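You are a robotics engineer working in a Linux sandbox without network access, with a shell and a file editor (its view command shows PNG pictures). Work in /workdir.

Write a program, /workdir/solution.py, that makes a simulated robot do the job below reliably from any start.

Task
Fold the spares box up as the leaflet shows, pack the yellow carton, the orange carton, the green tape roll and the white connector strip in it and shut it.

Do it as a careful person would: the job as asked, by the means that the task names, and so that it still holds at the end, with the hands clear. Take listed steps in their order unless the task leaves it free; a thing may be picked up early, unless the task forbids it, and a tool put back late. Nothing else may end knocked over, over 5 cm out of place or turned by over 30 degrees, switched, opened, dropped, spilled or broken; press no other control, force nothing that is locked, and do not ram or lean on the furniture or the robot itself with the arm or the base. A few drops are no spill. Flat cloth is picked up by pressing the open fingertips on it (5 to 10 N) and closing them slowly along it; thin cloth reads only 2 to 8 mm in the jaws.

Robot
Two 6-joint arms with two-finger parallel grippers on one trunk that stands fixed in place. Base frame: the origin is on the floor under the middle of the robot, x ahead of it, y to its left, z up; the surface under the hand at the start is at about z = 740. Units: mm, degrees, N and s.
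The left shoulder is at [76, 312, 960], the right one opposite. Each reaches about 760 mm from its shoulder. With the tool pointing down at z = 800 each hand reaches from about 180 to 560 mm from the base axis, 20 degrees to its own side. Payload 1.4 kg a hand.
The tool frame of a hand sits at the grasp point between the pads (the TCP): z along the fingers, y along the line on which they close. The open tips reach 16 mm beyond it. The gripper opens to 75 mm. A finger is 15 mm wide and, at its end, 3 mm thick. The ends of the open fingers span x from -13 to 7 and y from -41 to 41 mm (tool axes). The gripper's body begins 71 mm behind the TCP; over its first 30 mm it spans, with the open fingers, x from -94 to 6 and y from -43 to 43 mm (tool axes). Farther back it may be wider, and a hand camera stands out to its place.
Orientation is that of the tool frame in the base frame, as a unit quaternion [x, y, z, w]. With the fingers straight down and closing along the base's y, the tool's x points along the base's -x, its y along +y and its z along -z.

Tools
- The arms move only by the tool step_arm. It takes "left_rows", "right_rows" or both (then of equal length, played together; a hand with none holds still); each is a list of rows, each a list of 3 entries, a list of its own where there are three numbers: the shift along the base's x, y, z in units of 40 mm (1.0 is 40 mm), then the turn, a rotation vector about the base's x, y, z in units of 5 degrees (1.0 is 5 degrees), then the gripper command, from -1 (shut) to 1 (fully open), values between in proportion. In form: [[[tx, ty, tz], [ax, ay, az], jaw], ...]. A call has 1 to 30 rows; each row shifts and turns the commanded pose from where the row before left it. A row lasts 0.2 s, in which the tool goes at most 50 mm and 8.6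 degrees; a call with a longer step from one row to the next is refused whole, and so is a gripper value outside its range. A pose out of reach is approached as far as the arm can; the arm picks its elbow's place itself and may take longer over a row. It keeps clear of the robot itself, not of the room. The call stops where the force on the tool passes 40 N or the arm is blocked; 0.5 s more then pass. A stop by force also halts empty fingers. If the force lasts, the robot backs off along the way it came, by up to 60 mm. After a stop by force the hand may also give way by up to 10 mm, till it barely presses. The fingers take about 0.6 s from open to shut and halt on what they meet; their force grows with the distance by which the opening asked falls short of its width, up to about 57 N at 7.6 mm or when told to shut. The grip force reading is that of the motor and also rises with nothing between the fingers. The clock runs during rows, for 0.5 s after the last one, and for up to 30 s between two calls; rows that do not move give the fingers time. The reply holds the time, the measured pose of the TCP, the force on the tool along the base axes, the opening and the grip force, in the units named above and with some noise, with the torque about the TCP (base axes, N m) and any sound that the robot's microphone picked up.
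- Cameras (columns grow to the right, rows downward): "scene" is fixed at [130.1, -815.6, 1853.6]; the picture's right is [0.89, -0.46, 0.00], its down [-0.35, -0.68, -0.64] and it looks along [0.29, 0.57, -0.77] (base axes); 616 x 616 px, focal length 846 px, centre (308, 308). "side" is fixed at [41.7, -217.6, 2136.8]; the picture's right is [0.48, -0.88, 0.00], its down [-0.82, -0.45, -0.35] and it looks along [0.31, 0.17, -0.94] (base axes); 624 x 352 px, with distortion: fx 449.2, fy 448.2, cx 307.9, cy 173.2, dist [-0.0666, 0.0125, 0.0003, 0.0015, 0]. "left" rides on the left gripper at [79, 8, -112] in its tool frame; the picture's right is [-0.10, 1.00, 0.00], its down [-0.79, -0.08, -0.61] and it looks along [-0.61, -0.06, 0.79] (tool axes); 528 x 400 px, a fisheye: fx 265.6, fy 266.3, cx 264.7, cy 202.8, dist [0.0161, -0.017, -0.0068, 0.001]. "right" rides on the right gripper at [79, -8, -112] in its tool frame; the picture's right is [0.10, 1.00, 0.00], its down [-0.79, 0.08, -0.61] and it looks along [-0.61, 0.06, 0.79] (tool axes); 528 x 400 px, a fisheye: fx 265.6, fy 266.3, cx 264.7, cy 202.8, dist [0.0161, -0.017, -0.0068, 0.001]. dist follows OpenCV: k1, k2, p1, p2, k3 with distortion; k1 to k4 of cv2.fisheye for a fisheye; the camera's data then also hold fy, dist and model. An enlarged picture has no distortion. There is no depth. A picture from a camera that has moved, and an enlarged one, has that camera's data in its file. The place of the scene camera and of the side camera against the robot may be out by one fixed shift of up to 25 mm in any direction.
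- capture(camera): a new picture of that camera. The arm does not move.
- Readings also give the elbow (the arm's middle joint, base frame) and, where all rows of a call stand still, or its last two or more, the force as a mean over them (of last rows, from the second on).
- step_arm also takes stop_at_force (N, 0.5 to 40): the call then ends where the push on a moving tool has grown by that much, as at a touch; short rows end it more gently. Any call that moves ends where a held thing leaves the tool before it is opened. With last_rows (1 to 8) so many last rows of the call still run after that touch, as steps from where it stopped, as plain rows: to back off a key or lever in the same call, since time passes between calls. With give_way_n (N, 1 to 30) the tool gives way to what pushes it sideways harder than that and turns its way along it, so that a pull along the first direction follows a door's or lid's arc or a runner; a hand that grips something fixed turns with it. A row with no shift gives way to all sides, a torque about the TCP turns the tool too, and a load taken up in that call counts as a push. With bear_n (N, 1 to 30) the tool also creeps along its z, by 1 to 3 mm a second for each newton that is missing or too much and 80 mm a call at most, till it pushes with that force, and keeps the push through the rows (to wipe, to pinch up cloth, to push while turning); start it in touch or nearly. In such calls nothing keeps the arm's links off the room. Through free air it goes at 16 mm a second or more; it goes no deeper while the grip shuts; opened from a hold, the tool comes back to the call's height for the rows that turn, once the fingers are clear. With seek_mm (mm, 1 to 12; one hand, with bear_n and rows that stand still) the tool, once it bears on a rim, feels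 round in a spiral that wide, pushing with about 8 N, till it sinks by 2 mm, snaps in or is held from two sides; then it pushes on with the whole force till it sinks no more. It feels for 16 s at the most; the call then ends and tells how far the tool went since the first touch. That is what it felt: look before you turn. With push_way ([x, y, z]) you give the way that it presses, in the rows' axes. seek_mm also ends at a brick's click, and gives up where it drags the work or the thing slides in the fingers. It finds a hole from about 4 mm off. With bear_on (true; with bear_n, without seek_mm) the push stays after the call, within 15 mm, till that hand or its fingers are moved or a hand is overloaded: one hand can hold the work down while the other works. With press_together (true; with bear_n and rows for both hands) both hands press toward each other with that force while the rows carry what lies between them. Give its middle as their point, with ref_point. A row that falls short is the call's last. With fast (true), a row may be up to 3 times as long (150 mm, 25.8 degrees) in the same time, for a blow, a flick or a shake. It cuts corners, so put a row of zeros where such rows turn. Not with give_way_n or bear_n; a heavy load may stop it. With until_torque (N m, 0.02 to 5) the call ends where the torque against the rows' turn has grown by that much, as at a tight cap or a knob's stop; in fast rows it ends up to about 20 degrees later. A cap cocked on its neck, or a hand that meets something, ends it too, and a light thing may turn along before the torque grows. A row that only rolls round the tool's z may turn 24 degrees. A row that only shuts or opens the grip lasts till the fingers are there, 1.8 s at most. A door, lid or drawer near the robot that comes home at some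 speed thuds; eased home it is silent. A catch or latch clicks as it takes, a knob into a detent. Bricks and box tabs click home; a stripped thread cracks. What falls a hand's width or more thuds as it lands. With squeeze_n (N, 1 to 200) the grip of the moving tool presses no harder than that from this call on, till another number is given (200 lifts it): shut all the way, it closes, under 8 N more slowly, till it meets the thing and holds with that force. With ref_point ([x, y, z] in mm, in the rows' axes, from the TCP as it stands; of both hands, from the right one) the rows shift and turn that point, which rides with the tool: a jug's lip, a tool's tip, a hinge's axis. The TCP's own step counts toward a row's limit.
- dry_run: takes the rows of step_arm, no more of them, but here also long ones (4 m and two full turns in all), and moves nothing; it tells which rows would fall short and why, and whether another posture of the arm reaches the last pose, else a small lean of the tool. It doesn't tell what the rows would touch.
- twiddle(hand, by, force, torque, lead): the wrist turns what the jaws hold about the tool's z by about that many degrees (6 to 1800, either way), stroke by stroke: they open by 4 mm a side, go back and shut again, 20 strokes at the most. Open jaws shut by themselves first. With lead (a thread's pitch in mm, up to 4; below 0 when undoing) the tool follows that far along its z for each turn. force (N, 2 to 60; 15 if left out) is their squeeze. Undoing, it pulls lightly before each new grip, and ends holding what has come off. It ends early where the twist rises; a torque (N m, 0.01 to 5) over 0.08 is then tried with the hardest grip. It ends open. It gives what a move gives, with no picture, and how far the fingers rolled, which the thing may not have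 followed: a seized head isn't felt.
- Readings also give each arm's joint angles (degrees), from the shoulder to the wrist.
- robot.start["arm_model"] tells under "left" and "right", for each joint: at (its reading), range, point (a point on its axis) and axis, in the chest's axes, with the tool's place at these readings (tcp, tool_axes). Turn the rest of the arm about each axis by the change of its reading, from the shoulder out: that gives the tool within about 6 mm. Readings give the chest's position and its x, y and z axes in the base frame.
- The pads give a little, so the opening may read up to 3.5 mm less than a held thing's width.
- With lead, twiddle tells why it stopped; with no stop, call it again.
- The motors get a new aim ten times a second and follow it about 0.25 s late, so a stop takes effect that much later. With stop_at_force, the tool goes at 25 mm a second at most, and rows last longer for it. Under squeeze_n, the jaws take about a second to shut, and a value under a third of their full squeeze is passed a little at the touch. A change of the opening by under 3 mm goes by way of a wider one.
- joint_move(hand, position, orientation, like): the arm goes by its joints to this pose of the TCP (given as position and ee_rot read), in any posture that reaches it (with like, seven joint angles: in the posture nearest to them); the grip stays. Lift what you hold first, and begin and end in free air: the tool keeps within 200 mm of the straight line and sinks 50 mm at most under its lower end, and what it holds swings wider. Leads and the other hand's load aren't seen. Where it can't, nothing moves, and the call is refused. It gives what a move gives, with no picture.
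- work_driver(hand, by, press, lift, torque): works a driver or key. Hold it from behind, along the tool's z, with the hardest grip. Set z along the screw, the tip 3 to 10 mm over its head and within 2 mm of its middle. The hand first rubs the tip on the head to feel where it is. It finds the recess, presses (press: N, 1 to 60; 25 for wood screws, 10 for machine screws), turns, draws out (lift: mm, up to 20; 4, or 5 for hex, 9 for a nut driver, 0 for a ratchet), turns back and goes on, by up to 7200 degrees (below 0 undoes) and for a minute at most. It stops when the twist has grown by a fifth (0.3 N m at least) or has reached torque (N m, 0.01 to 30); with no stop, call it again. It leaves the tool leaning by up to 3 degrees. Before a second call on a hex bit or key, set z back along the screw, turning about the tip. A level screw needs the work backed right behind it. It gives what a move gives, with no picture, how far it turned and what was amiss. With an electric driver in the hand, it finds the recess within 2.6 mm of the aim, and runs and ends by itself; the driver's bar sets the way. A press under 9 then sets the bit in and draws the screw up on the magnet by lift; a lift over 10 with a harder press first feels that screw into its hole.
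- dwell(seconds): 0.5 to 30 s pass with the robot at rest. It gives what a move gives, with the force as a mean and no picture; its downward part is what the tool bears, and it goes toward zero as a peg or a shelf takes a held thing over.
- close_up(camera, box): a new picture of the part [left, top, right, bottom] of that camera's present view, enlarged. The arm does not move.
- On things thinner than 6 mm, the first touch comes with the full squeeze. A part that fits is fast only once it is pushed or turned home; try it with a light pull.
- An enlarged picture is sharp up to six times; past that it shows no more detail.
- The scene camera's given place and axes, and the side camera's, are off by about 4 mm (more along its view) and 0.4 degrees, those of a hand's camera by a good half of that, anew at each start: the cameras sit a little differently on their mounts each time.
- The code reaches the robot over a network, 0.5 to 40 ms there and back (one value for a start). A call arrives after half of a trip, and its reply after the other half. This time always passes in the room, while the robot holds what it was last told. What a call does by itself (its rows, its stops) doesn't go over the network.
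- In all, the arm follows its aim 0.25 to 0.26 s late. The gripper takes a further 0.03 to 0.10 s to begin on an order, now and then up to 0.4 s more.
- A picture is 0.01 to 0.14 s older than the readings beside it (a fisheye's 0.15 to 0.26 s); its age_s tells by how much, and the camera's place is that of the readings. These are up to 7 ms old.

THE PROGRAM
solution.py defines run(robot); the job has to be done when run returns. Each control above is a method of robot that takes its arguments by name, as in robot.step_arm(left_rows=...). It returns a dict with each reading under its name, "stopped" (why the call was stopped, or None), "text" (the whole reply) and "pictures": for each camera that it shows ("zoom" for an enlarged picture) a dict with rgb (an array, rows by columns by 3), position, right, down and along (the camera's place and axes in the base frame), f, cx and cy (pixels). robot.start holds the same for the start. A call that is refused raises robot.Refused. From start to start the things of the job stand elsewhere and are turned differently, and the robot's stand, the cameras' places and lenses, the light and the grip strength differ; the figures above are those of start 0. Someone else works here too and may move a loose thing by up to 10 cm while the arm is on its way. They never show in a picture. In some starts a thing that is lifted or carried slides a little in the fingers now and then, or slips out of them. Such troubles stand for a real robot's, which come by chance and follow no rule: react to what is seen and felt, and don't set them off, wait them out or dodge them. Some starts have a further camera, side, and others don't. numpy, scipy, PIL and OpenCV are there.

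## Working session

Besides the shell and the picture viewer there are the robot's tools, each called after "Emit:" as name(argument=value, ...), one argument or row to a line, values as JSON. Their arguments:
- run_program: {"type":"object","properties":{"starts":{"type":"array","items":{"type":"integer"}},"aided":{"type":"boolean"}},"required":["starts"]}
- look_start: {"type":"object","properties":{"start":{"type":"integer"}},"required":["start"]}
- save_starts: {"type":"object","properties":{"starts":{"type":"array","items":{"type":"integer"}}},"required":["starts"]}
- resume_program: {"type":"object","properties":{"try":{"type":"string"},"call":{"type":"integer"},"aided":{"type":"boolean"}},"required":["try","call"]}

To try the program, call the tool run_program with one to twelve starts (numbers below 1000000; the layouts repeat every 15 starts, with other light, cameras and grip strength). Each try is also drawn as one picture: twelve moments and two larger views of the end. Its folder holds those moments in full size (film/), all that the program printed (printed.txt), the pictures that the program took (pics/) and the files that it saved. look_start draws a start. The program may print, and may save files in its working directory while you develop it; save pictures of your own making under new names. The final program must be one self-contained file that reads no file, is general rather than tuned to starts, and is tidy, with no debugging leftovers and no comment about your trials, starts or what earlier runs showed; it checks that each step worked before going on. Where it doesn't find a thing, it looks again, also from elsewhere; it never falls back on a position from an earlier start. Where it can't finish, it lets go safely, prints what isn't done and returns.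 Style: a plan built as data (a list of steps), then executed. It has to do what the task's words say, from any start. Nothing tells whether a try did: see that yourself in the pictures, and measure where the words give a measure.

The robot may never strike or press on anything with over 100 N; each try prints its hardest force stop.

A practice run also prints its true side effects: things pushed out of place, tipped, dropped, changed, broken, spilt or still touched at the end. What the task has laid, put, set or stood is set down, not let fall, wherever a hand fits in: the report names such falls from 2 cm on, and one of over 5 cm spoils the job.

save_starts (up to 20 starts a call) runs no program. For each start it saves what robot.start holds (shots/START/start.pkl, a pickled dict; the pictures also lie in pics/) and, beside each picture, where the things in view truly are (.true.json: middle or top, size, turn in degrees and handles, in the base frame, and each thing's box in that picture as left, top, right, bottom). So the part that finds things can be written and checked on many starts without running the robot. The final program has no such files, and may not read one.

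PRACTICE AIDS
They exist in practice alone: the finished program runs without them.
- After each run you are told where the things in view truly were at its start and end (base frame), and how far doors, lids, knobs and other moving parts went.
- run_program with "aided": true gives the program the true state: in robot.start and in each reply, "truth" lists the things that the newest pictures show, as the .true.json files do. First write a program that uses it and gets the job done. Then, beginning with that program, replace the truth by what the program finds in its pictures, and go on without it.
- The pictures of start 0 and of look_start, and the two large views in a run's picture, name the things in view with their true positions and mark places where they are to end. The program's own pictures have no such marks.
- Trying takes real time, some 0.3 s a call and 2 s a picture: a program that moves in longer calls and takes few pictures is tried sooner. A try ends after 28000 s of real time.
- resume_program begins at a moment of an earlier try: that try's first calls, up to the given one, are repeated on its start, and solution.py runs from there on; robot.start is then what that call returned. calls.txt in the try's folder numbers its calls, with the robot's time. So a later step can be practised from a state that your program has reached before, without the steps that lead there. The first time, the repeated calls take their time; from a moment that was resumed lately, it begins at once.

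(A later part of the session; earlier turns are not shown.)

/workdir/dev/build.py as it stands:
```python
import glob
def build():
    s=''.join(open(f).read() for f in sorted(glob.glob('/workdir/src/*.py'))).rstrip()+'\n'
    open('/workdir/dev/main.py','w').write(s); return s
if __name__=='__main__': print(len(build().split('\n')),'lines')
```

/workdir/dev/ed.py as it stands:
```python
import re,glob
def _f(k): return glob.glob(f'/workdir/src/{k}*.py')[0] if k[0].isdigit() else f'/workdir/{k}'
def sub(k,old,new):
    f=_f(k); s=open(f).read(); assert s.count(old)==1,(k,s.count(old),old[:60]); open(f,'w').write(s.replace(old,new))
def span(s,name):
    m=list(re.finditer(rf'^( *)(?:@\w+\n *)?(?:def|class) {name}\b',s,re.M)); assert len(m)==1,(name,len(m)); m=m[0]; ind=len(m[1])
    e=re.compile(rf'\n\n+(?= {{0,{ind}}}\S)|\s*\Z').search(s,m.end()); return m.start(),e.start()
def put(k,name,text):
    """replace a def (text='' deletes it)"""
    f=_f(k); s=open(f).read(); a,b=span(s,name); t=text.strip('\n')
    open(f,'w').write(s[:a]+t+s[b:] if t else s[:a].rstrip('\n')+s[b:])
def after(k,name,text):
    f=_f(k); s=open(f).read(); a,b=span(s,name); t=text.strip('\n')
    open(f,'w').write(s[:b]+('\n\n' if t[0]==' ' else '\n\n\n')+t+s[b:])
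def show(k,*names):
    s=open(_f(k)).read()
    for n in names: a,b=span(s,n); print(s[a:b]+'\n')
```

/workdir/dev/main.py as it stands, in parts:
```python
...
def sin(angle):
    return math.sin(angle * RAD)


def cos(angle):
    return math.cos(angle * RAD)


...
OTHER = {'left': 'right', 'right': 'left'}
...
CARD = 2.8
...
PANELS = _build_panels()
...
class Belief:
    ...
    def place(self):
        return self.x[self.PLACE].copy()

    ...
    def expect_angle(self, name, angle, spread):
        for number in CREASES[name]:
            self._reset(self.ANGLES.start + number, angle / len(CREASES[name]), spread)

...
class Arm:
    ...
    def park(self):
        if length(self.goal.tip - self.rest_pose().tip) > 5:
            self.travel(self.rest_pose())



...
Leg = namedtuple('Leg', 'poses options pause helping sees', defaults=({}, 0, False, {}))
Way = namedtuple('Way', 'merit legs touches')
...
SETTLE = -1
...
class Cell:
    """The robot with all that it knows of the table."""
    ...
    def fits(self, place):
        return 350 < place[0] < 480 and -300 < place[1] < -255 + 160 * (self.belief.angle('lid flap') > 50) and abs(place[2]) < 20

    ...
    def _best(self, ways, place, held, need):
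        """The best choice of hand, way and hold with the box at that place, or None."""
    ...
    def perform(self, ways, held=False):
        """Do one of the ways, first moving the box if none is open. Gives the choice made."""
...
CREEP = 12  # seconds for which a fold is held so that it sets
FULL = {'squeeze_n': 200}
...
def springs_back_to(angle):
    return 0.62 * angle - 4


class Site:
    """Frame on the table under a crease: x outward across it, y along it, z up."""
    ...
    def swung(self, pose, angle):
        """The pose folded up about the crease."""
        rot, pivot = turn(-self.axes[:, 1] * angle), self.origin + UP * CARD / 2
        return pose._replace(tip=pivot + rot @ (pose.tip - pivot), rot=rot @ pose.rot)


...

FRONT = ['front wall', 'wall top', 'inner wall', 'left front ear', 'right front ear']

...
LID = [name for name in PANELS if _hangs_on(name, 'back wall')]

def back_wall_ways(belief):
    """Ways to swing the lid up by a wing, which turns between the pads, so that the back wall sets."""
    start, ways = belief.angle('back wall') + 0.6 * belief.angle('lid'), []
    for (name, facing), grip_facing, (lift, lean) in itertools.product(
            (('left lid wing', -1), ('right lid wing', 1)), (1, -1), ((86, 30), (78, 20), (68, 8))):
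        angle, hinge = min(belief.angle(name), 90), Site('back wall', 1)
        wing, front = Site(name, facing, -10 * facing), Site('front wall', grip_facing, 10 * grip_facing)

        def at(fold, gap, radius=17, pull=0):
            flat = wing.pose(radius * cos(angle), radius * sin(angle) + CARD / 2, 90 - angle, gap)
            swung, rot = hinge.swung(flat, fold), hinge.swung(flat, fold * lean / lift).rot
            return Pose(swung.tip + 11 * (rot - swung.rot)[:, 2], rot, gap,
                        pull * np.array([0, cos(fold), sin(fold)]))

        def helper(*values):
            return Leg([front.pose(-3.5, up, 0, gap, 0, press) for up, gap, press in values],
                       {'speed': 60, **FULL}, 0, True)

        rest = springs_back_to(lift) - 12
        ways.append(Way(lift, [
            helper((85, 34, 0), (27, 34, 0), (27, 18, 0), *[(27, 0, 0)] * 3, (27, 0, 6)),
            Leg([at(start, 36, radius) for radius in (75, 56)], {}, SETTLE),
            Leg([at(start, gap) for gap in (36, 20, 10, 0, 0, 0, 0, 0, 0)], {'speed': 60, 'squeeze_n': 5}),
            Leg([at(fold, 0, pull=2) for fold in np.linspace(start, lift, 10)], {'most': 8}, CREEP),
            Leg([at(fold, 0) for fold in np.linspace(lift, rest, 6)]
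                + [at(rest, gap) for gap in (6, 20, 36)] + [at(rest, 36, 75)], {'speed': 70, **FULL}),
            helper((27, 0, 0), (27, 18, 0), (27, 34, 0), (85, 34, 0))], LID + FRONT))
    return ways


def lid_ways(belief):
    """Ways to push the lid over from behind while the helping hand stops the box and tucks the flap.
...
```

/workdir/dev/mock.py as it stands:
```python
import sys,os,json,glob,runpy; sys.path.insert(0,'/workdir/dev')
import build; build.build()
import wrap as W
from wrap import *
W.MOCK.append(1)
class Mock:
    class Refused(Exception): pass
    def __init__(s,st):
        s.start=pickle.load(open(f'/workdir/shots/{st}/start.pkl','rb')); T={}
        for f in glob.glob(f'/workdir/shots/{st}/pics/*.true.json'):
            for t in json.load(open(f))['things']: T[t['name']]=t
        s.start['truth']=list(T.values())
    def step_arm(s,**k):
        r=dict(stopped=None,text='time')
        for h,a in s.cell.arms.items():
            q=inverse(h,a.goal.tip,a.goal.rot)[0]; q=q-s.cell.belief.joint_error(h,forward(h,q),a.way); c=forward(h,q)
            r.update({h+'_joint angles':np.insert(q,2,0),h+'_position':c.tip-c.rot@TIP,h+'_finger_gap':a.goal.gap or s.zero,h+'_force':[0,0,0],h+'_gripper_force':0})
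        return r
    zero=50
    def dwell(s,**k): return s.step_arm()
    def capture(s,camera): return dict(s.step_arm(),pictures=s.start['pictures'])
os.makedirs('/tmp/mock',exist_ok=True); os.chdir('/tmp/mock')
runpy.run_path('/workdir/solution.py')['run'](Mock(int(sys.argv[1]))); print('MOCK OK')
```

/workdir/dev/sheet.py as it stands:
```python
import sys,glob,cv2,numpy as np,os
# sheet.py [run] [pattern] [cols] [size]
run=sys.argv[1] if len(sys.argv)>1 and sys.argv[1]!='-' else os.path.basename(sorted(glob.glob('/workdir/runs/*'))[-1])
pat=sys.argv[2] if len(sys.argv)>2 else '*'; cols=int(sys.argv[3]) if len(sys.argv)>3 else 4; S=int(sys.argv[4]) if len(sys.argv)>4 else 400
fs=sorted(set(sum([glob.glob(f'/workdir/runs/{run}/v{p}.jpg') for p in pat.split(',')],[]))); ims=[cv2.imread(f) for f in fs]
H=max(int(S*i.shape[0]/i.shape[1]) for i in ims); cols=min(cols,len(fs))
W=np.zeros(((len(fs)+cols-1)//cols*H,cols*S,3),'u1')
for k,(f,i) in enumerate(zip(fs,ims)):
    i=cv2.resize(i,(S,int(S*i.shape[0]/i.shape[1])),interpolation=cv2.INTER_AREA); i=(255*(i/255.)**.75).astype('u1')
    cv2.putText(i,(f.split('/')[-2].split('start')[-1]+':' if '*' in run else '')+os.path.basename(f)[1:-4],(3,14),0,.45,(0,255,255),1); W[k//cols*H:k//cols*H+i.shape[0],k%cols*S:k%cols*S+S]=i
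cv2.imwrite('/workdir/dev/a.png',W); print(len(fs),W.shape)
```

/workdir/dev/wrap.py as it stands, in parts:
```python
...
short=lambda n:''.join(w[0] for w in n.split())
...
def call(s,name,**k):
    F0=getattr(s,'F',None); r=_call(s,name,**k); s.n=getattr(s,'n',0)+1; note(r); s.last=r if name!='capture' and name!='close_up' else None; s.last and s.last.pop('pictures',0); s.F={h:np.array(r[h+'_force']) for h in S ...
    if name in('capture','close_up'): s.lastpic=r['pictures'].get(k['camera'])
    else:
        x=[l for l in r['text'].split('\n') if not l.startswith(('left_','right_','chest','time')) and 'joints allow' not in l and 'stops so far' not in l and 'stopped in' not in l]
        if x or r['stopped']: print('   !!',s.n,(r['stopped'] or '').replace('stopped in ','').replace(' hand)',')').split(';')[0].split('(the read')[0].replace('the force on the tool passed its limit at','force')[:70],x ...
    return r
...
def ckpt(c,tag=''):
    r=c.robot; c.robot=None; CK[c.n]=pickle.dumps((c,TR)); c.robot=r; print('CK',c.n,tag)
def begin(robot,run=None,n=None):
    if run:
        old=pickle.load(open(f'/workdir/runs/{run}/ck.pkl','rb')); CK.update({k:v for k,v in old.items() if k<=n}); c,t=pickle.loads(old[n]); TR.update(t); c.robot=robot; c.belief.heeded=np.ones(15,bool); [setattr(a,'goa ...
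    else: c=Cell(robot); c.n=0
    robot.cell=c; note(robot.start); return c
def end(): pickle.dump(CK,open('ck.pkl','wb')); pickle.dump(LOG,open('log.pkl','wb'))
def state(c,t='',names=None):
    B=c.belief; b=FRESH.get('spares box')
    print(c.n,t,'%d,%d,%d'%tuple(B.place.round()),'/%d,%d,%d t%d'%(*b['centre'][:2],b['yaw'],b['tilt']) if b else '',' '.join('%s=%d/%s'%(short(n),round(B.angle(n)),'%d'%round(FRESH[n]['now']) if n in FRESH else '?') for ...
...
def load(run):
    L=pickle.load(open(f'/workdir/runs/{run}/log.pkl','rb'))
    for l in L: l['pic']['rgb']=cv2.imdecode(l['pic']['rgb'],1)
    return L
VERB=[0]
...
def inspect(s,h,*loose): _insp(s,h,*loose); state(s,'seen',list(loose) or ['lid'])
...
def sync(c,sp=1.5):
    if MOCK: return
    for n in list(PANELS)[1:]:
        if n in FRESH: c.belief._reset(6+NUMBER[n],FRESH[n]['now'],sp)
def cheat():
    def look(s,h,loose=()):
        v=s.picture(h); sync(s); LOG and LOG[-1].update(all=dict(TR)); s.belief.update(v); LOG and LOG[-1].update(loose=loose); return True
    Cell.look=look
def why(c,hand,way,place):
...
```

```bash
cd /workdir && cat > dev/reachmap.py <<'EOF'
import sys; sys.path.insert(0,'/workdir/dev')
import build; build.build()
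from wrap import *
class R: start=pickle.load(open('/workdir/shots/14/start.pkl','rb'))
def cell(**ang):
    c=Cell(R); c.n=0
    for n in PANELS:
        if short(n) in ang: c.belief.expect_angle(n,ang[short(n)],1)
    return c
BOX=dict(ls=89,rs=89,lfe=90,rfe=90,lbe=80,rbe=80,fw=90,iw=179)
def show(c,ways,held=False,need=5,yaws=(-30,-15,0,15,30),xs=range(340,521,30),ys=range(-20,-381,-40),f=lambda ch:ch.hand[0]+'%3d'%ch.way.merit):
    print('      '+' | '.join(('yaw %d'%a).ljust(5*len(xs)-1) for a in yaws), list(xs))
    for y in ys:
        print('%5d '%y+' | '.join(' '.join((lambda ch:f(ch) if ch else '  . ')(c._best(ways,np.array([x,y,a],float),held,need)) for x in xs) for a in yaws))
EOF
cat > /tmp/m.py <<'EOF'
import sys; sys.path.insert(0,'/workdir/dev')
from reachmap import *
c=cell(**BOX,llw=90,rlw=90,lf=60); w=back_wall_ways(c.belief); show(c,w,ys=range(60,-261,-40),yaws=(-30,-10,10,30))
for i in (0,2,3,5): print(why(c,'left',w[i],np.array([400,-130,0.])))
c=cell(**BOX,llw=90,rlw=90,lf=60,bw=20,l=10); w=lid_ways(c.belief); show(c,w,ys=range(60,-261,-40),yaws=(-30,-10,10,30))
EOF
time python3 /tmp/m.py
```

```text
      yaw -30                            | yaw -10                            | yaw 10                             | yaw 30                             [340, 370, 400, 430, 460, 490, 520]
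   60 l 78 l 78 l 78 l 68 l 68 l 68   .  | l 68 l 68 l 68 l 68 l 68   .    .  | l 68 l 68 l 68   .    .    .    .  |   .    .    .    .    .    .    . 
   20 l 78 l 78 l 68 l 68 l 68 l 68 l 68 | l 68 l 68 l 68 l 68 l 68 l 68   .  | l 68   .    .    .    .    .    .  |   .    .    .    .    .    .    . 
  -20 l 68 l 68 l 68 l 68 l 68 l 68 l 68 | l 68 l 68 l 68 l 68 l 68 l 68   .  | l 68   .    .    .    .    .    .  |   .    .    .    .    .    .    . 
  -60 l 68 l 68 l 68 l 68 l 68 l 68 l 68 | l 68 l 68 l 68 l 68 l 68 l 68   .  |   .    .    .    .    .    .    .  |   .    .    .    .    .    .    . 
 -100 l 68 l 68 l 68 l 68 l 68 l 68   .  | l 68 l 68 l 68 l 68 l 68   .    .  |   .    .    .    .    .    .    .  |   .    .    .    .    .    .    . 
 -140 l 68 l 68 l 68 l 68   .    .    .  | l 68 l 68 l 68   .    .    .    .  |   .    .    .    .    .    .    .  |   .    .    .    .    .    .    . 
 -180 l 68 l 68   .    .    .    .    .  |   .    .    .    .    .    .    .  |   .    .    .    .    .    .    .  |   .    .    .    .    .    .    . 
 -220   .    .    .    .    .    .    .  |   .    .    .    .    .    .    .  |   .    .    .    .    .    .    .  |   .    .    .    .    .    .    . 
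 -260   .    .    .    .    .    .    .  |   .    .    .    .    .    .    .  |   .    .    .    .    .    .    .  |   .    .    .    .    .    .    . 
r:q6=-45 r:q6=-45 l:q4=39 l:q4=43 l:ls=40 l:far=-61 l:arms=-17 r:q6=-45
r:q6=-45 r:q6=-45 l:q4=39 l:q4=43 l:ls=40 l:arms=-30 l:q4=22 r:q6=-45
r:q4=36 r:b=24 l:q4=39 l:q4=43 l:ls=40 l:far=-61 l:q4=3 r:arms=28
r:q4=36 r:b=24 l:q4=39 l:q4=43 l:ls=40 l:arms=-1 l:q4=22 r:q4=36
      yaw -30                            | yaw -10                            | yaw 10                             | yaw 30                             [340, 370, 400, 430, 460, 490, 520]
   60   .    .    .    .    .    .    .  |   .    .    .    .    .    .    .  | l 40 l 56 l 56   .    .    .    .  |   .    .    .    .    .    .    . 
   20   .    .    .    .    .    .    .  | l 40   .    .    .    .    .    .  | l 40 l 56 l 56   .    .    .    .  |   .    .    .    .    .    .    . 
  -20   .    .    .    .    .    .    .  | l 48 l 40   .    .    .    .    .  | l 40 l 56 l 56 l 56   .    .    .  |   .    .    .    .    .    .    . 
  -60   .    .    .    .    .    .    .  | l 56 l 48 l 40   .    .    .    .  | l 40 l 56 l 56 l 56   .    .    .  |   .    .    .    .    .    .    . 
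 -100   .    .    .    .    .    .    .  | l 56 l 56 l 48 l 40   .    .    .  | l 40 l 56 l 56 l 56   .    .    .  |   .    .    .    .    .    .    . 
 -140   .    .    .    .    .    .    .  | l 48 l 56 l 56 l 48   .    .    .  | l 40 l 56 l 56 l 56 l 56   .    .  |   .    .    .    .    .    .    . 
 -180   .    .    .    .    .    .    .  | l 56 l 56 l 56 l 56   .    .    .  | l 40 l 56 l 56 l 56 l 56   .    .  |   .    .    .    .    .    .    . 
 -220   .    .    .    .    .    .    .  | l 56 l 56 l 56   .    .    .    .  | l 40 l 56 l 56 l 56 l 56   .    .  |   .    .    .    .    .    .    . 
 -260   .    .    .    .    .    .    .  | l 56 l 56   .    .    .    .    .  | l 40 l 56 l 56 l 56   .    .    .  |   .    .    .    .    .    .    . 
real	0m6.911s
user	0m6.680s
sys	0m0.158s
```

```bash
cd /workdir/dev && python3 - <<'EOF'
from ed import *
put('70','back_wall_ways','''
def back_wall_ways(belief):
    """Ways to swing the lid up by a wing, so that it stays clear of the table."""
    start, ways = belief.angle('back wall') + 0.6 * belief.angle('lid'), []
    for (name, side), facing, lean, lift in itertools.product(
            (('left lid wing', -1), ('right lid wing', 1)), (1, -1), (44, 30, 12, 0), (90, 80, 70, 62)):
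        if facing != side and lean > 12:
            continue
        angle, hinge = belief.angle(name), Site('back wall', 1)
        wing = Site(name, facing, -10 * side, -lean * side)

        def at(fold, gap, drawn=0):
            pose = wing.pose(17 * cos(angle), 17 * sin(angle) + CARD / 2, 90 - angle, gap)
            return hinge.swung(pose._replace(tip=pose.tip - drawn * pose.rot[:, 2]), fold)

        rest = springs_back_to(lift) - 15
        ways.append(Way(lift - lean / 5, [
            Leg([at(start, 30, drawn) for drawn in (75, 55)], {}, SETTLE),
            Leg([at(start, gap) for gap in (30, 20, 10, 0, 0, 0)]
                + [at(fold, 0) for fold in np.linspace(start, lift, 10)], {'speed': 60, **FULL}, CREEP),
            Leg([at(fold, 0) for fold in np.linspace(lift, rest, 6)]
                + [at(rest, gap) for gap in (6, 18, 30)] + [at(rest, 30, 70)], {'speed': 70})], LID))
    return ways
''')
sub('60',"return 350 < place[0] < 480 and -300 < place[1] < -255 + 160 * (self.belief.angle('lid flap') > 50) and abs(place[2]) < 20","return 350 < place[0] < 480 and -300 < place[1] < -255 + 100 * (self.belief.angle('lid flap') > 50) and abs(place[2]) < 20")
EOF
cat > /tmp/m.py <<'EOF'
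import sys; sys.path.insert(0,'/workdir/dev')
from reachmap import *
c=cell(**BOX,llw=90,rlw=90,lf=60); w=back_wall_ways(c.belief); show(c,w,ys=range(-60,-341,-70),yaws=(-30,-10,10,30))
print(w[-16].legs[0].poses[0].rot.round(1))
EOF
python3 /tmp/m.py; cd /workdir; cat > solution.py <<'EOF'
import sys
sys.path.insert(0,'/workdir/dev')
from wrap import *
def run(robot):
  c=begin(robot,'078_start14',510); B=c.belief; cheat()
  try:
    VERB[:]=[190,'side','scene']
    h=c.perform(back_wall_ways(B)).hand
    B.expect_angle('back wall',25,5); B.expect_angle('lid',10,5); sync(c); c.arms[OTHER[h]].park(); c.inspect(h,'lid'); ckpt(c)
    VERB[:]=[170,'side','scene']
    h=c.perform(lid_ways(B)).hand; sync(c); c.arms[h].park(); c.call('dwell',seconds=30); c.inspect(OTHER[h],'lid'); state(c); ckpt(c)
  finally: end()
EOF
python3 dev/mock.py 14 | tail -1 | cut -c1-200
```

```text
      yaw -30                            | yaw -10                            | yaw 10                             | yaw 30                             [340, 370, 400, 430, 460, 490, 520]
  -60 l 64 l 59 l 59 l 59 l 59   .    .  | l 61 l 61 l 53 l 53 l 53 l 53   .  | r 70 r 70 l 53 l 53   .    .    .  |   .    .    .  r 70 r 62 r 62 r 70
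 -130 l 56 l 56   .    .    .    .    .  | r 70 r 70   .    .    .    .    .  | r 70 r 62 r 62 r 70 r 70 r 70   .  | r 70 r 70 r 62 r 70 r 59 r 62 r 67
 -200 r 70 r 70   .    .    .    .    .  | r 77 r 62 r 70 r 70 r 70   .    .  | r 70 r 77 r 77 r 77 r 77 r 62 r 70 | r 59 r 62 r 62 r 62 r 67 r 67 r 59
 -270 r 70 r 70 r 70 r 70   .    .    .  | r 77 r 77 r 62 r 62 r 70 r 70 r 70 | r 67 r 59 r 59 r 59 r 59 r 59 r 59 | r 67 r 59 r 67 r 67 r 59 r 64 r 64
 -340 r 77 r 77 r 62 r 70 r 70   .    .  | r 67 r 67 r 67 r 62 r 77 r 62 r 70 | r 62 r 67 r 62 r 62 r 62 r 67 r 67 | r 59 r 64 r 59 r 59 r 53 r 56 r 56
[[-0.   1.   0. ]
 [ 1.   0.  -0.2]
 [-0.2 -0.  -1. ]]
MOCK OK
```

Emit:
resume_program(
  try="078_start14",
  call=510,
  aided=true,
)

```text
start 14: the program ran to its end; ended at 1291 s after 95 calls; force stops 0; side effects: none; picture: runs/079_start14/film.png
truly, at the start (base frame, mm): spares box middle [443.0, -263.0, 741.0], turned -14.0 degrees; yellow carton middle [357.0, 113.0, 749.0], turned 131.0 degrees; spares box inside top [443.0, -261.0, 743.0], turned -14.0 degrees; orange carton middle [723.0, 91.0, 749.0], turned -16.0 degrees; green tape roll middle [465.0, 114.0, 749.0], turned 155.0 degrees; white connector strip middle [542.0, 188.0, 748.0], turned -163.0 degrees; brass thumb nut middle [355.0, 515.0, 747.0], turned -90.0 degrees; spares box left side middle [335.0, -236.0, 741.0], turned to 0.0 degrees (shut 90.0, open 0.0); rusty burr middle [355.0, 425.0, 755.0], turned -90.0 degrees; ring burr middle [355.0, 590.0, 752.0], turned -90.0 degrees; coffee grinder middle [495.0, 515.0, 808.0], turned -90.0 degrees; spares box left back ear middle [361.0, -134.0, 741.0], turned to 0.0 degrees (shut 90.0, open 0.0); spares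 box back wall middle [468.0, -160.0, 741.0], turned to -0.0 degrees (shut 90.0, open 0.0); spares box left front ear middle [309.0, -341.0, 741.0], turned to -0.0 degrees (shut 90.0, open 0.0); spares box front wall middle [417.0, -366.0, 741.0], turned to -0.0 degrees (shut 90.0, open 0.0); new burr middle [400.0, 355.0, 755.0], turned -90.0 degrees
truly, at the end (base frame, mm): spares box middle [412.0, -377.0, 742.0], turned -14.0 degrees; yellow carton middle [357.0, 113.0, 749.0], turned 131.0 degrees; spares box inside top [412.0, -375.0, 744.0], turned -14.0 degrees; orange carton middle [723.0, 91.0, 749.0], turned -16.0 degrees; green tape roll middle [465.0, 114.0, 749.0], turned 155.0 degrees; white connector strip middle [542.0, 188.0, 748.0], turned -163.0 degrees; spares box lid flap middle [483.0, -101.0, 792.0], turned to 59.1 degrees (shut 90.0, open 0.0); spares box left lid wing middle [383.0, -159.0, 776.0], turned to 89.8 degrees (shut 90.0, open 0.0); spares box lid middle [463.0, -179.0, 758.0], turned to 13.7 degrees (shut 90.0, open 0.0); spares box right lid wing middle [542.0, -200.0, 776.0], turned to 89.9 degrees (shut 90.0, open 0.0); rusty burr middle [355.0, 425.0, 755.0], turned -90.0 degrees; new burr middle [400.0, 355.0, 755.0], turned -90.0 degrees; spares box left back ear middle [374.0, -283.0, 767.0], turned to 82.1 degrees (shut 90.0, open 0.0); spares box back wall middle [438.0, -275.0, 742.0], turned to -2.0 degrees (shut 90.0, open 0.0); brass thumb nut middle [355.0, 515.0, 747.0], turned -90.0 degrees; spares box right back ear middle [491.0, -311.0, 767.0], turned to 78.3 degrees (shut 90.0, open 0.0)
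truly, parts that move: spares box left side turns from 90 (shut) to 0 (open) degrees: 0 at the start, 0 to 89.6 on the way, 89.3 at the end; spares box left back ear turns from 90 (shut) to 0 (open) degrees: 0 at the start, 0 to 82.5 on the way, 82.1 at the end; spares box back wall turns from 90 (shut) to 0 (open) degrees: -0 at the start, -2 to 11.6 on the way, -2 at the end; spares box left front ear turns from 90 (shut) to 0 (open) degrees: -0 at the start, -0 to 90 on the way, 89.6 at the end; spares box front wall turns from 90 (shut) to 0 (open) degrees: -0 at the start, -0 to 90.5 on the way, 89.6 at the end; spares box left lid wing turns from 90 (shut) to 0 (open) degrees: 81.2 at the start, 81.1 to 154 on the way, 89.8 at the end; spares box lid turns from 90 (shut) to 0 (open) degrees: 0.1 at the start, -0.1 to 41.4 on the way, 13.7 at the end; spares box lid flap turns from 90 (shut) to 0 (open) degrees: 0.7 at the start, 0.7 to 102.5 on the way, 59.1 at the end
527   r g2/60N(1,-3,-7) bw11 l41 lf60 rlw90 llw92 | g30/0N(0,-1,-4) bw-1 l16 lf60 rlw90 llw90
529 seen 455,-257,11 /451,-257,11 t0 l=17/16 [ 86. 117.]
CK 529 
541   r g44/0N(-4,1,-4) ls89 | g2/60N(-4,3,-4) ls89 | g44/0N(3,1,-1) ls89
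543 seen 432,-254,3 /432,-255,3 t0 ls=89/89 [57. 82.]
   NOFIT 574 [ 16. 130.]
601   l g0/46N(-1,0,0) l16 lf60 rlw90 llw90 | g0/46N(2,5,-2) bw7 l33 rlw90 | g0/46N(2,2,0) bw3 l25 | g0/46N(4,1,9)F0,-3,-2 bw5 l21 | g0/46N(3,2,8) bw5 l21 | g40/0N(0,4,-4) bw1 l20 llw90 | g40/0N(0,-1,-3) bw1 l20 | g0/46N(-5,14,-32) bw1 l22 | g40/0N(-1,3,-5) bw1 l22 | g0/46N(-2,16,-45) bw1 l22 | g0/46N(3,4,-19) bw2 l23 rlw90 llw90
   NOFIT 605 [  2. 164.]
605 seen 433,-257,3 /412,-377,-14 t0 l=14/14 [  2. 164.]
605  433,-257,3 /412,-377,-14 t0 fw=90/? wt=74/? iw=179/? l=14/14 lf=59/59 rs=89/? rfe=90/? rbe=78/78 rlw=90/90 ls=89/? lfe=90/? lbe=82/82 llw=90/90 [  2. 164.]
CK 605
```

```bash
cd /workdir/dev && python3 - <<'EOF'
from ed import *
put('70','back_wall_ways','''
def wall_grips():
    """Pairs of legs with which the helping hand takes hold of a finished wall and leaves it."""
    for facing, side in itertools.product((1, -1), (1, -1)):
        for site, out in ((Site('front wall', facing, 40 * side), -3.5),
                          (Site('right side' if side > 0 else 'left side', facing, -25 * side, 22 * side), 0)):
            def leg(*values):
                poses = [site.pose(out, 29, 0, gap, 0, press) for _, gap, press in values]
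                return Leg([drawn_back(pose, drawn) for pose, (drawn, _, _) in zip(poses, values)],
                           {'speed': 60, **FULL}, 0, True)

            yield (leg((55, 34, 0), (0, 34, 0), (0, 18, 0), *[(0, 0, 0)] * 3, (0, 0, 6)),
                   leg((0, 0, 0), (0, 18, 0), (0, 34, 0), (55, 34, 0)))


def back_wall_ways(belief):
    """Ways to swing the lid up by a wing, so that its creases are broken and it stays off the table."""
    start, ways = (belief.angle('back wall'), belief.angle('lid')), []
    for (name, side), facing, lean, lift in itertools.product(
            (('left lid wing', -1), ('right lid wing', 1)), (1, -1), (48, 36, 12), (72, 62, 55)):
        if facing != side and lean > 12:
            continue
        angle, wing = belief.angle(name), Site(name, facing, -10 * side, -lean * side)

        def at(fold, bend, gap=0, drawn=0):
            pose = drawn_back(wing.pose(18 * cos(angle), 18 * sin(angle) + CARD / 2, 90 - angle, gap), drawn)
            return Site('back wall', 1).swung(Site('lid', 1).swung(pose, bend), fold)

        bent, rest = (lift - 32, 34), (springs_back_to(lift) - 12, 12)
        legs = [Leg([at(*start, 30, drawn) for drawn in (75, 55)], {}, SETTLE),
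                Leg([at(*start, gap) for gap in (30, 20, 10, 0, 0, 0)], {'speed': 60, **FULL}),
                Leg([at(*angles) for angles in np.linspace(start, (lift, 0), 7)], {'most': 5}, CREEP),
                Leg([at(*angles) for angles in np.linspace((lift, 0), bent, 4)], {'most': 5}, CREEP / 2),
                Leg([at(*angles) for angles in np.linspace(bent, rest, 4)]
                    + [at(*rest, gap) for gap in (6, 18, 30)] + [at(*rest, 30, 70)], {'speed': 70})]
        ways += [Way(lift - lean / 5, [grip, *legs, leave], list(PANELS)[::-1]) for grip, leave in wall_grips()]
    return ways
''')
after('50','placed','''
def drawn_back(pose, distance):
    """The pose moved back along the fingers."""
    return pose._replace(tip=pose.tip - distance * pose.rot[:, 2])
''')
sub('60',"-255 + 100 *","-255 + 200 *")
EOF
cat > /tmp/m.py <<'EOF'
import sys; sys.path.insert(0,'/workdir/dev')
from reachmap import *
c=cell(**BOX,llw=90,rlw=90,lf=60); w=back_wall_ways(c.belief); show(c,w,ys=range(-20,-221,-40),yaws=(-30,-10,10,30))
for g,_ in list(wall_grips())[:4]: print(g.poses[1].tip, g.poses[1].rot[:,2])
EOF
time python3 /tmp/m.py
```

```text
      yaw -30                            | yaw -10                            | yaw 10                             | yaw 30                             [340, 370, 400, 430, 460, 490, 520]Traceback (most recent call last):
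  File "/tmp/m.py", line 3, in <module>
    c=cell(**BOX,llw=90,rlw=90,lf=60); w=back_wall_ways(c.belief); show(c,w,ys=range(-20,-221,-40),yaws=(-30,-10,10,30))
                                                                   ~~~~^^^^^^^^^^^^^^^^^^^^^^^^^^^^^^^^^^^^^^^^^^^^^^^^^
  File "/workdir/dev/reachmap.py", line 14, in show
    print('%5d '%y+' | '.join(' '.join((lambda ch:f(ch) if ch else '  . ')(c._best(ways,np.array([x,y,a],float),held,need)) for x in xs) for a in yaws))
                   ~~~~~~~~~~^^^^^^^^^^^^^^^^^^^^^^^^^^^^^^^^^^^^^^^^^^^^^^^^^^^^^^^^^^^^^^^^^^^^^^^^^^^^^^^^^^^^^^^^^^^^^^^^^^^^^^^^^^^^^^^^^^^^^^^^^^
  File "/workdir/dev/reachmap.py", line 14, in <genexpr>
    print('%5d '%y+' | '.join(' '.join((lambda ch:f(ch) if ch else '  . ')(c._best(ways,np.array([x,y,a],float),held,need)) for x in xs) for a in yaws))
                              ~~~~~~~~^^^^^^^^^^^^^^^^^^^^^^^^^^^^^^^^^^^^^^^^^^^^^^^^^^^^^^^^^^^^^^^^^^^^^^^^^^^^^^^^^^^^^^^^^^^^^^^^^^
  File "/workdir/dev/reachmap.py", line 14, in <genexpr>
    print('%5d '%y+' | '.join(' '.join((lambda ch:f(ch) if ch else '  . ')(c._best(ways,np.array([x,y,a],float),held,need)) for x in xs) for a in yaws))
                                                                           ~~~~~~~^^^^^^^^^^^^^^^^^^^^^^^^^^^^^^^^^^^^^^^^
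  File "/workdir/dev/main.py", line 950, in _best
    sweep = self._rehearse(hand, way, place, frames, need)
  File "/workdir/dev/main.py", line 936, in _rehearse
    sweeps.append(self._sweep(user, (placed(pose, place) for pose in ends), frames,
                  ~~~~~~~~~~~^^^^^^^^^^^^^^^^^^^^^^^^^^^^^^^^^^^^^^^^^^^^^^^^^^^^^^
                              way.touches, need))
                              ^^^^^^^^^^^^^^^^^^
  File "/workdir/dev/main.py", line 912, in _sweep
    panel_clearance(frames, body)[others].min() + 4,
    ~~~~~~~~~~~~~~~~~~~~~~~~~~~~~~~~~~~~~~~~~^^
    return umr_minimum(a, axis, None, out, keepdims, initial, where)
ValueError: zero-size array to reduction operation minimum which has no identity

real	0m0.851s
user	0m0.782s
sys	0m0.105s
```

```bash
cd /workdir/dev && python3 - <<'EOF'
from ed import *
sub('70',"list(PANELS)[::-1]","LID + FRONT + SIDES")
sub('70',"FRONT = [","SIDES = ['left side', 'right side']\nFRONT = [")
EOF
time python3 /tmp/m.py
```

```text
      yaw -30                            | yaw -10                            | yaw 10                             | yaw 30                             [340, 370, 400, 430, 460, 490, 520]
  -20 l 59 l 59 l 59 l 52 l 59 l 59   .  | l 64 l 54 l 54 l 54 l 54   .    .  | l 45 l 62 l 52 l 52 l 45 l 45   .  | l 47 l 45 l 45 l 45 l 45   .    . 
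  -60 l 52 l 52 l 52 l 52 l 52 l 52   .  | l 62 l 62 l 62 l 47 l 52 l 52 l 45 | l 45 l 52 l 52 l 45 l 45 l 45 l 45 | l 47 l 45 l 45 l 45   .    .    . 
 -100 l 64 l 64 l 52 l 52   .    .    .  | l 52 l 52 l 52 l 45 l 45 l 45   .  | l 45 l 52 l 45 l 45 l 45 l 45   .  |   .  l 45 l 45   .    .    .    . 
 -140 l 54 l 54 l 54 l 47   .    .    .  | l 45 l 45 l 45 l 45 l 45   .    .  |   .  l 45 l 45 l 45   .    .    .  |   .  l 45   .    .    .    .    . 
 -180 l 52 l 52 l 45   .    .    .    .  | l 45 l 45 l 45   .    .    .    .  |   .  l 45   .    .    .    .    .  |   .    .    .    .    .    .    . 
 -220 l 45   .    .    .    .    .    .  | l 45   .    .    .    .    .    .  |   .    .    .    .    .    .    .  |   .    .    .    .    .    .    . 
[ 40. -78.  29.] [ 0.  0. -1.]
[ 86.5 -25.   29. ] [ 0.   0.4 -0.9]
[-40. -78.  29.] [ 0.  0. -1.]
[-86.5 -25.   29. ] [ 0.   0.4 -0.9]
real	0m12.722s
user	0m12.760s
sys	0m0.040s
```

```bash
cd /workdir && time python3 dev/mock.py 14 | grep -E "seen|MOCK|Fail" | cut -c1-100
```

```text
518 seen 397,-157,3 /443,-263,-14 t0 ls=90/0 [144. 172.]
544 seen 397,-157,3 /443,-263,-14 t0 l=10/? [144. 172.]
575 seen 397,-157,3 /443,-263,-14 t0 l=62/? [144. 172.]
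MOCK OK
real	0m8.917s
user	0m8.911s
sys	0m0.124s
```

Emit:
resume_program(
  try="078_start14",
  call=510,
  aided=true,
)

```text
start 14: the program ran to its end; ended at 1328 s after 120 calls; force stops 0; side effects: none; picture: runs/080_start14/film.png
truly, at the start (base frame, mm): spares box middle [443.0, -263.0, 741.0], turned -14.0 degrees; yellow carton middle [357.0, 113.0, 749.0], turned 131.0 degrees; spares box inside top [443.0, -261.0, 743.0], turned -14.0 degrees; orange carton middle [723.0, 91.0, 749.0], turned -16.0 degrees; green tape roll middle [465.0, 114.0, 749.0], turned 155.0 degrees; white connector strip middle [542.0, 188.0, 748.0], turned -163.0 degrees; brass thumb nut middle [355.0, 515.0, 747.0], turned -90.0 degrees; spares box left side middle [335.0, -236.0, 741.0], turned to 0.0 degrees (shut 90.0, open 0.0); rusty burr middle [355.0, 425.0, 755.0], turned -90.0 degrees; ring burr middle [355.0, 590.0, 752.0], turned -90.0 degrees; coffee grinder middle [495.0, 515.0, 808.0], turned -90.0 degrees; spares box left back ear middle [361.0, -134.0, 741.0], turned to 0.0 degrees (shut 90.0, open 0.0); spares box back wall middle [468.0, -160.0, 741.0], turned to -0.0 degrees (shut 90.0, open 0.0); spares box left front ear middle [309.0, -341.0, 741.0], turned to -0.0 degrees (shut 90.0, open 0.0); spares box front wall middle [417.0, -366.0, 741.0], turned to -0.0 degrees (shut 90.0, open 0.0); new burr middle [400.0, 355.0, 755.0], turned -90.0 degrees
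truly, at the end (base frame, mm): spares box middle [387.0, -178.0, 741.0], turned -14.0 degrees; yellow carton middle [350.0, 162.0, 749.0], turned 129.0 degrees; spares box inside top [388.0, -176.0, 743.0], turned -14.0 degrees; orange carton middle [723.0, 91.0, 749.0], turned -16.0 degrees; green tape roll middle [466.0, 155.0, 749.0], turned 135.0 degrees; white connector strip middle [542.0, 188.0, 748.0], turned -163.0 degrees; spares box lid flap middle [431.0, -1.0, 924.0], turned to 57.2 degrees (shut 90.0, open 0.0); spares box left lid wing middle [341.0, -23.0, 852.0], turned to 89.6 degrees (shut 90.0, open 0.0); spares box lid middle [424.0, -28.0, 840.0], turned to 19.6 degrees (shut 90.0, open 0.0); spares box right lid wing middle [500.0, -61.0, 852.0], turned to 89.8 degrees (shut 90.0, open 0.0); rusty burr middle [355.0, 425.0, 755.0], turned -90.0 degrees; new burr middle [400.0, 355.0, 755.0], turned -90.0 degrees; spares box left back ear middle [348.0, -85.0, 766.0], turned to 84.7 degrees (shut 90.0, open 0.0); spares box back wall middle [411.0, -81.0, 758.0], turned to 41.5 degrees (shut 90.0, open 0.0); spares box right back ear middle [465.0, -114.0, 766.0], turned to 84.6 degrees (shut 90.0, open 0.0); spares box left side middle [303.0, -157.0, 766.0], turned to 88.6 degrees (shut 90.0, open 0.0)
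truly, parts that move: spares box left side turns from 90 (shut) to 0 (open) degrees: 0 at the start, 0 to 89.5 on the way, 88.6 at the end; spares box left back ear turns from 90 (shut) to 0 (open) degrees: 0 at the start, 0 to 93.1 on the way, 84.7 at the end; spares box back wall turns from 90 (shut) to 0 (open) degrees: -0 at the start, -0.3 to 90.6 on the way, 41.5 at the end; spares box left front ear turns from 90 (shut) to 0 (open) degrees: -0 at the start, -0 to 90.8 on the way, 89.6 at the end; spares box front wall turns from 90 (shut) to 0 (open) degrees: -0 at the start, -0 to 90.6 on the way, 89.6 at the end; spares box lid flap turns from 90 (shut) to 0 (open) degrees: 60 at the start, 57.2 to 60 on the way, 57.2 at the end; spares box lid turns from 90 (shut) to 0 (open) degrees: -0 at the start, -0 to 39.9 on the way, 19.6 at the end; spares box left lid wing turns from 90 (shut) to 0 (open) degrees: 92 at the start, 89.6 to 92.1 on the way, 89.6 at the end
522   r g45/0N(-4,-1,-5) ls90 | g2/60N(-3,0,-5) ls90 | g44/0N(3,3,0) ls90
   NOFIT 524 [39. 85.]
524 seen 397,-157,3 /393,-162,2 t0 ls=90/90 [39. 85.]
   NOFIT 527 [ 4. 59.]
564   l g2/60N(-2,1,-4) bw-0 l0 lf60 llw92 | g2/60N(-1,1,-2) l0 lf60 llw92 | g2/60N(-2,7,5)F0,0,3 l16 lf60 llw92 | g2/60N(-3,3,6)F1,-1,-1 l40 lf60 llw91 | g31/0N(-2,-1,-1) bw11 l18 lf60 llw90 | g34/0N(-2,2,-6) l17 lf60 llw90
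567 seen 392,-161,2 /388,-160,1 t0 l=17/17 [126. 168.]
CK 567 
   NOFIT 599 [  2. 126.]
626   l g0/43N(-5,-1,-3) l17 lf60 rlw90 llw90 | g0/43N(-1,15,-11) bw26 l23 rlw90 llw90 | g0/43N(2,21,-15) bw48 l21 rlw90 llw90 | g0/42N(7,12,5)F0,-6,-2 bw91 l21 rlw90 llw90 | g0/43N(8,13,5) bw91 l21 rlw90 llw90 | g40/0N(1,-7,3) bw90 l22 rlw90 llw90 | g39/0N(22,-53,-20) bw90 l20 rlw90 | g0/42N(-13,53,-53) bw72 l17 | g40/0N(1,-11,-2) bw87 l21 | g0/42N(-8,29,-46) bw89 l21 | g0/43N(-15,35,-62) bw76 l21
   !! 627  ['heard: thud']
630 seen 388,-178,-14 /387,-178,-14 t0 l=19/20 [123. 164.]
630  388,-178,-14 /387,-178,-14 t0 fw=90/? wt=76/? iw=179/? bw=42/42 l=19/20 lf=57/57 rs=88/? rfe=90/? rbe=85/85 rlw=89/90 ls=89/89 lfe=91/? lbe=85/85 llw=90/90 [123. 164.]
CK 630
```

```bash
cd /workdir && python3 dev/sheet.py - '05[4-9]*_ssc' 5 380
```

```text
11 (1140, 1900, 3)
```

View /workdir/dev/a.png

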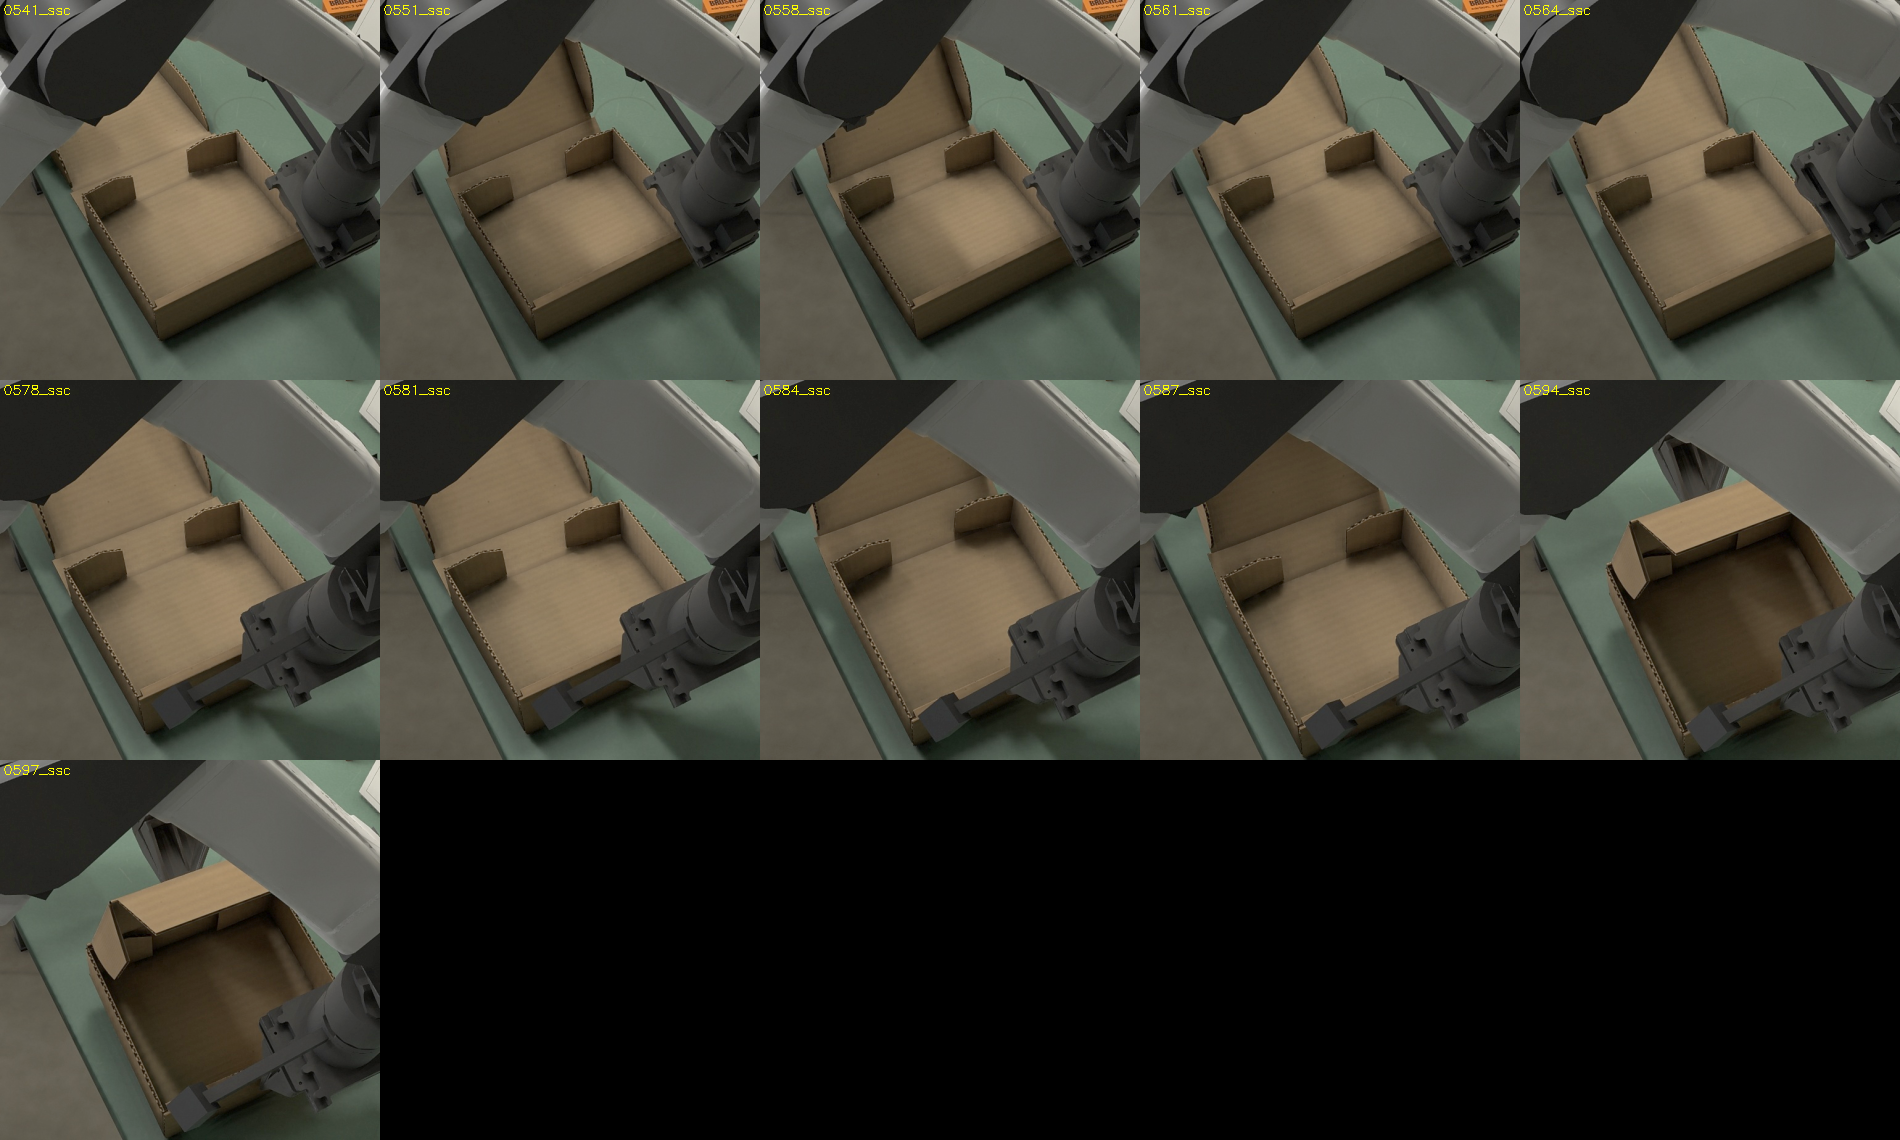

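```bash
cd /workdir && python3 dev/sheet.py - '0580_ssi,0583_ssi,0586_ssi,0593_ssi' 2 700; grep -nE "^ *(57[89]|58[0-9]) " runs/080_start14/calls.txt | cut -c1-150
```

```text
4 (784, 1400, 3)
578:578 1234.8 s close_up
579:579 1237.1 s step_arm
580:580 1237.1 s close_up
581:581 1237.1 s close_up
582:582 1242.0 s step_arm
583:583 1242.1 s close_up
584:584 1242.1 s close_up
585:585 1244.4 s step_arm
586:586 1244.4 s close_up
587:587 1244.5 s close_up
588:588 1245.6 s step_arm
589:589 1246.7 s step_arm
```

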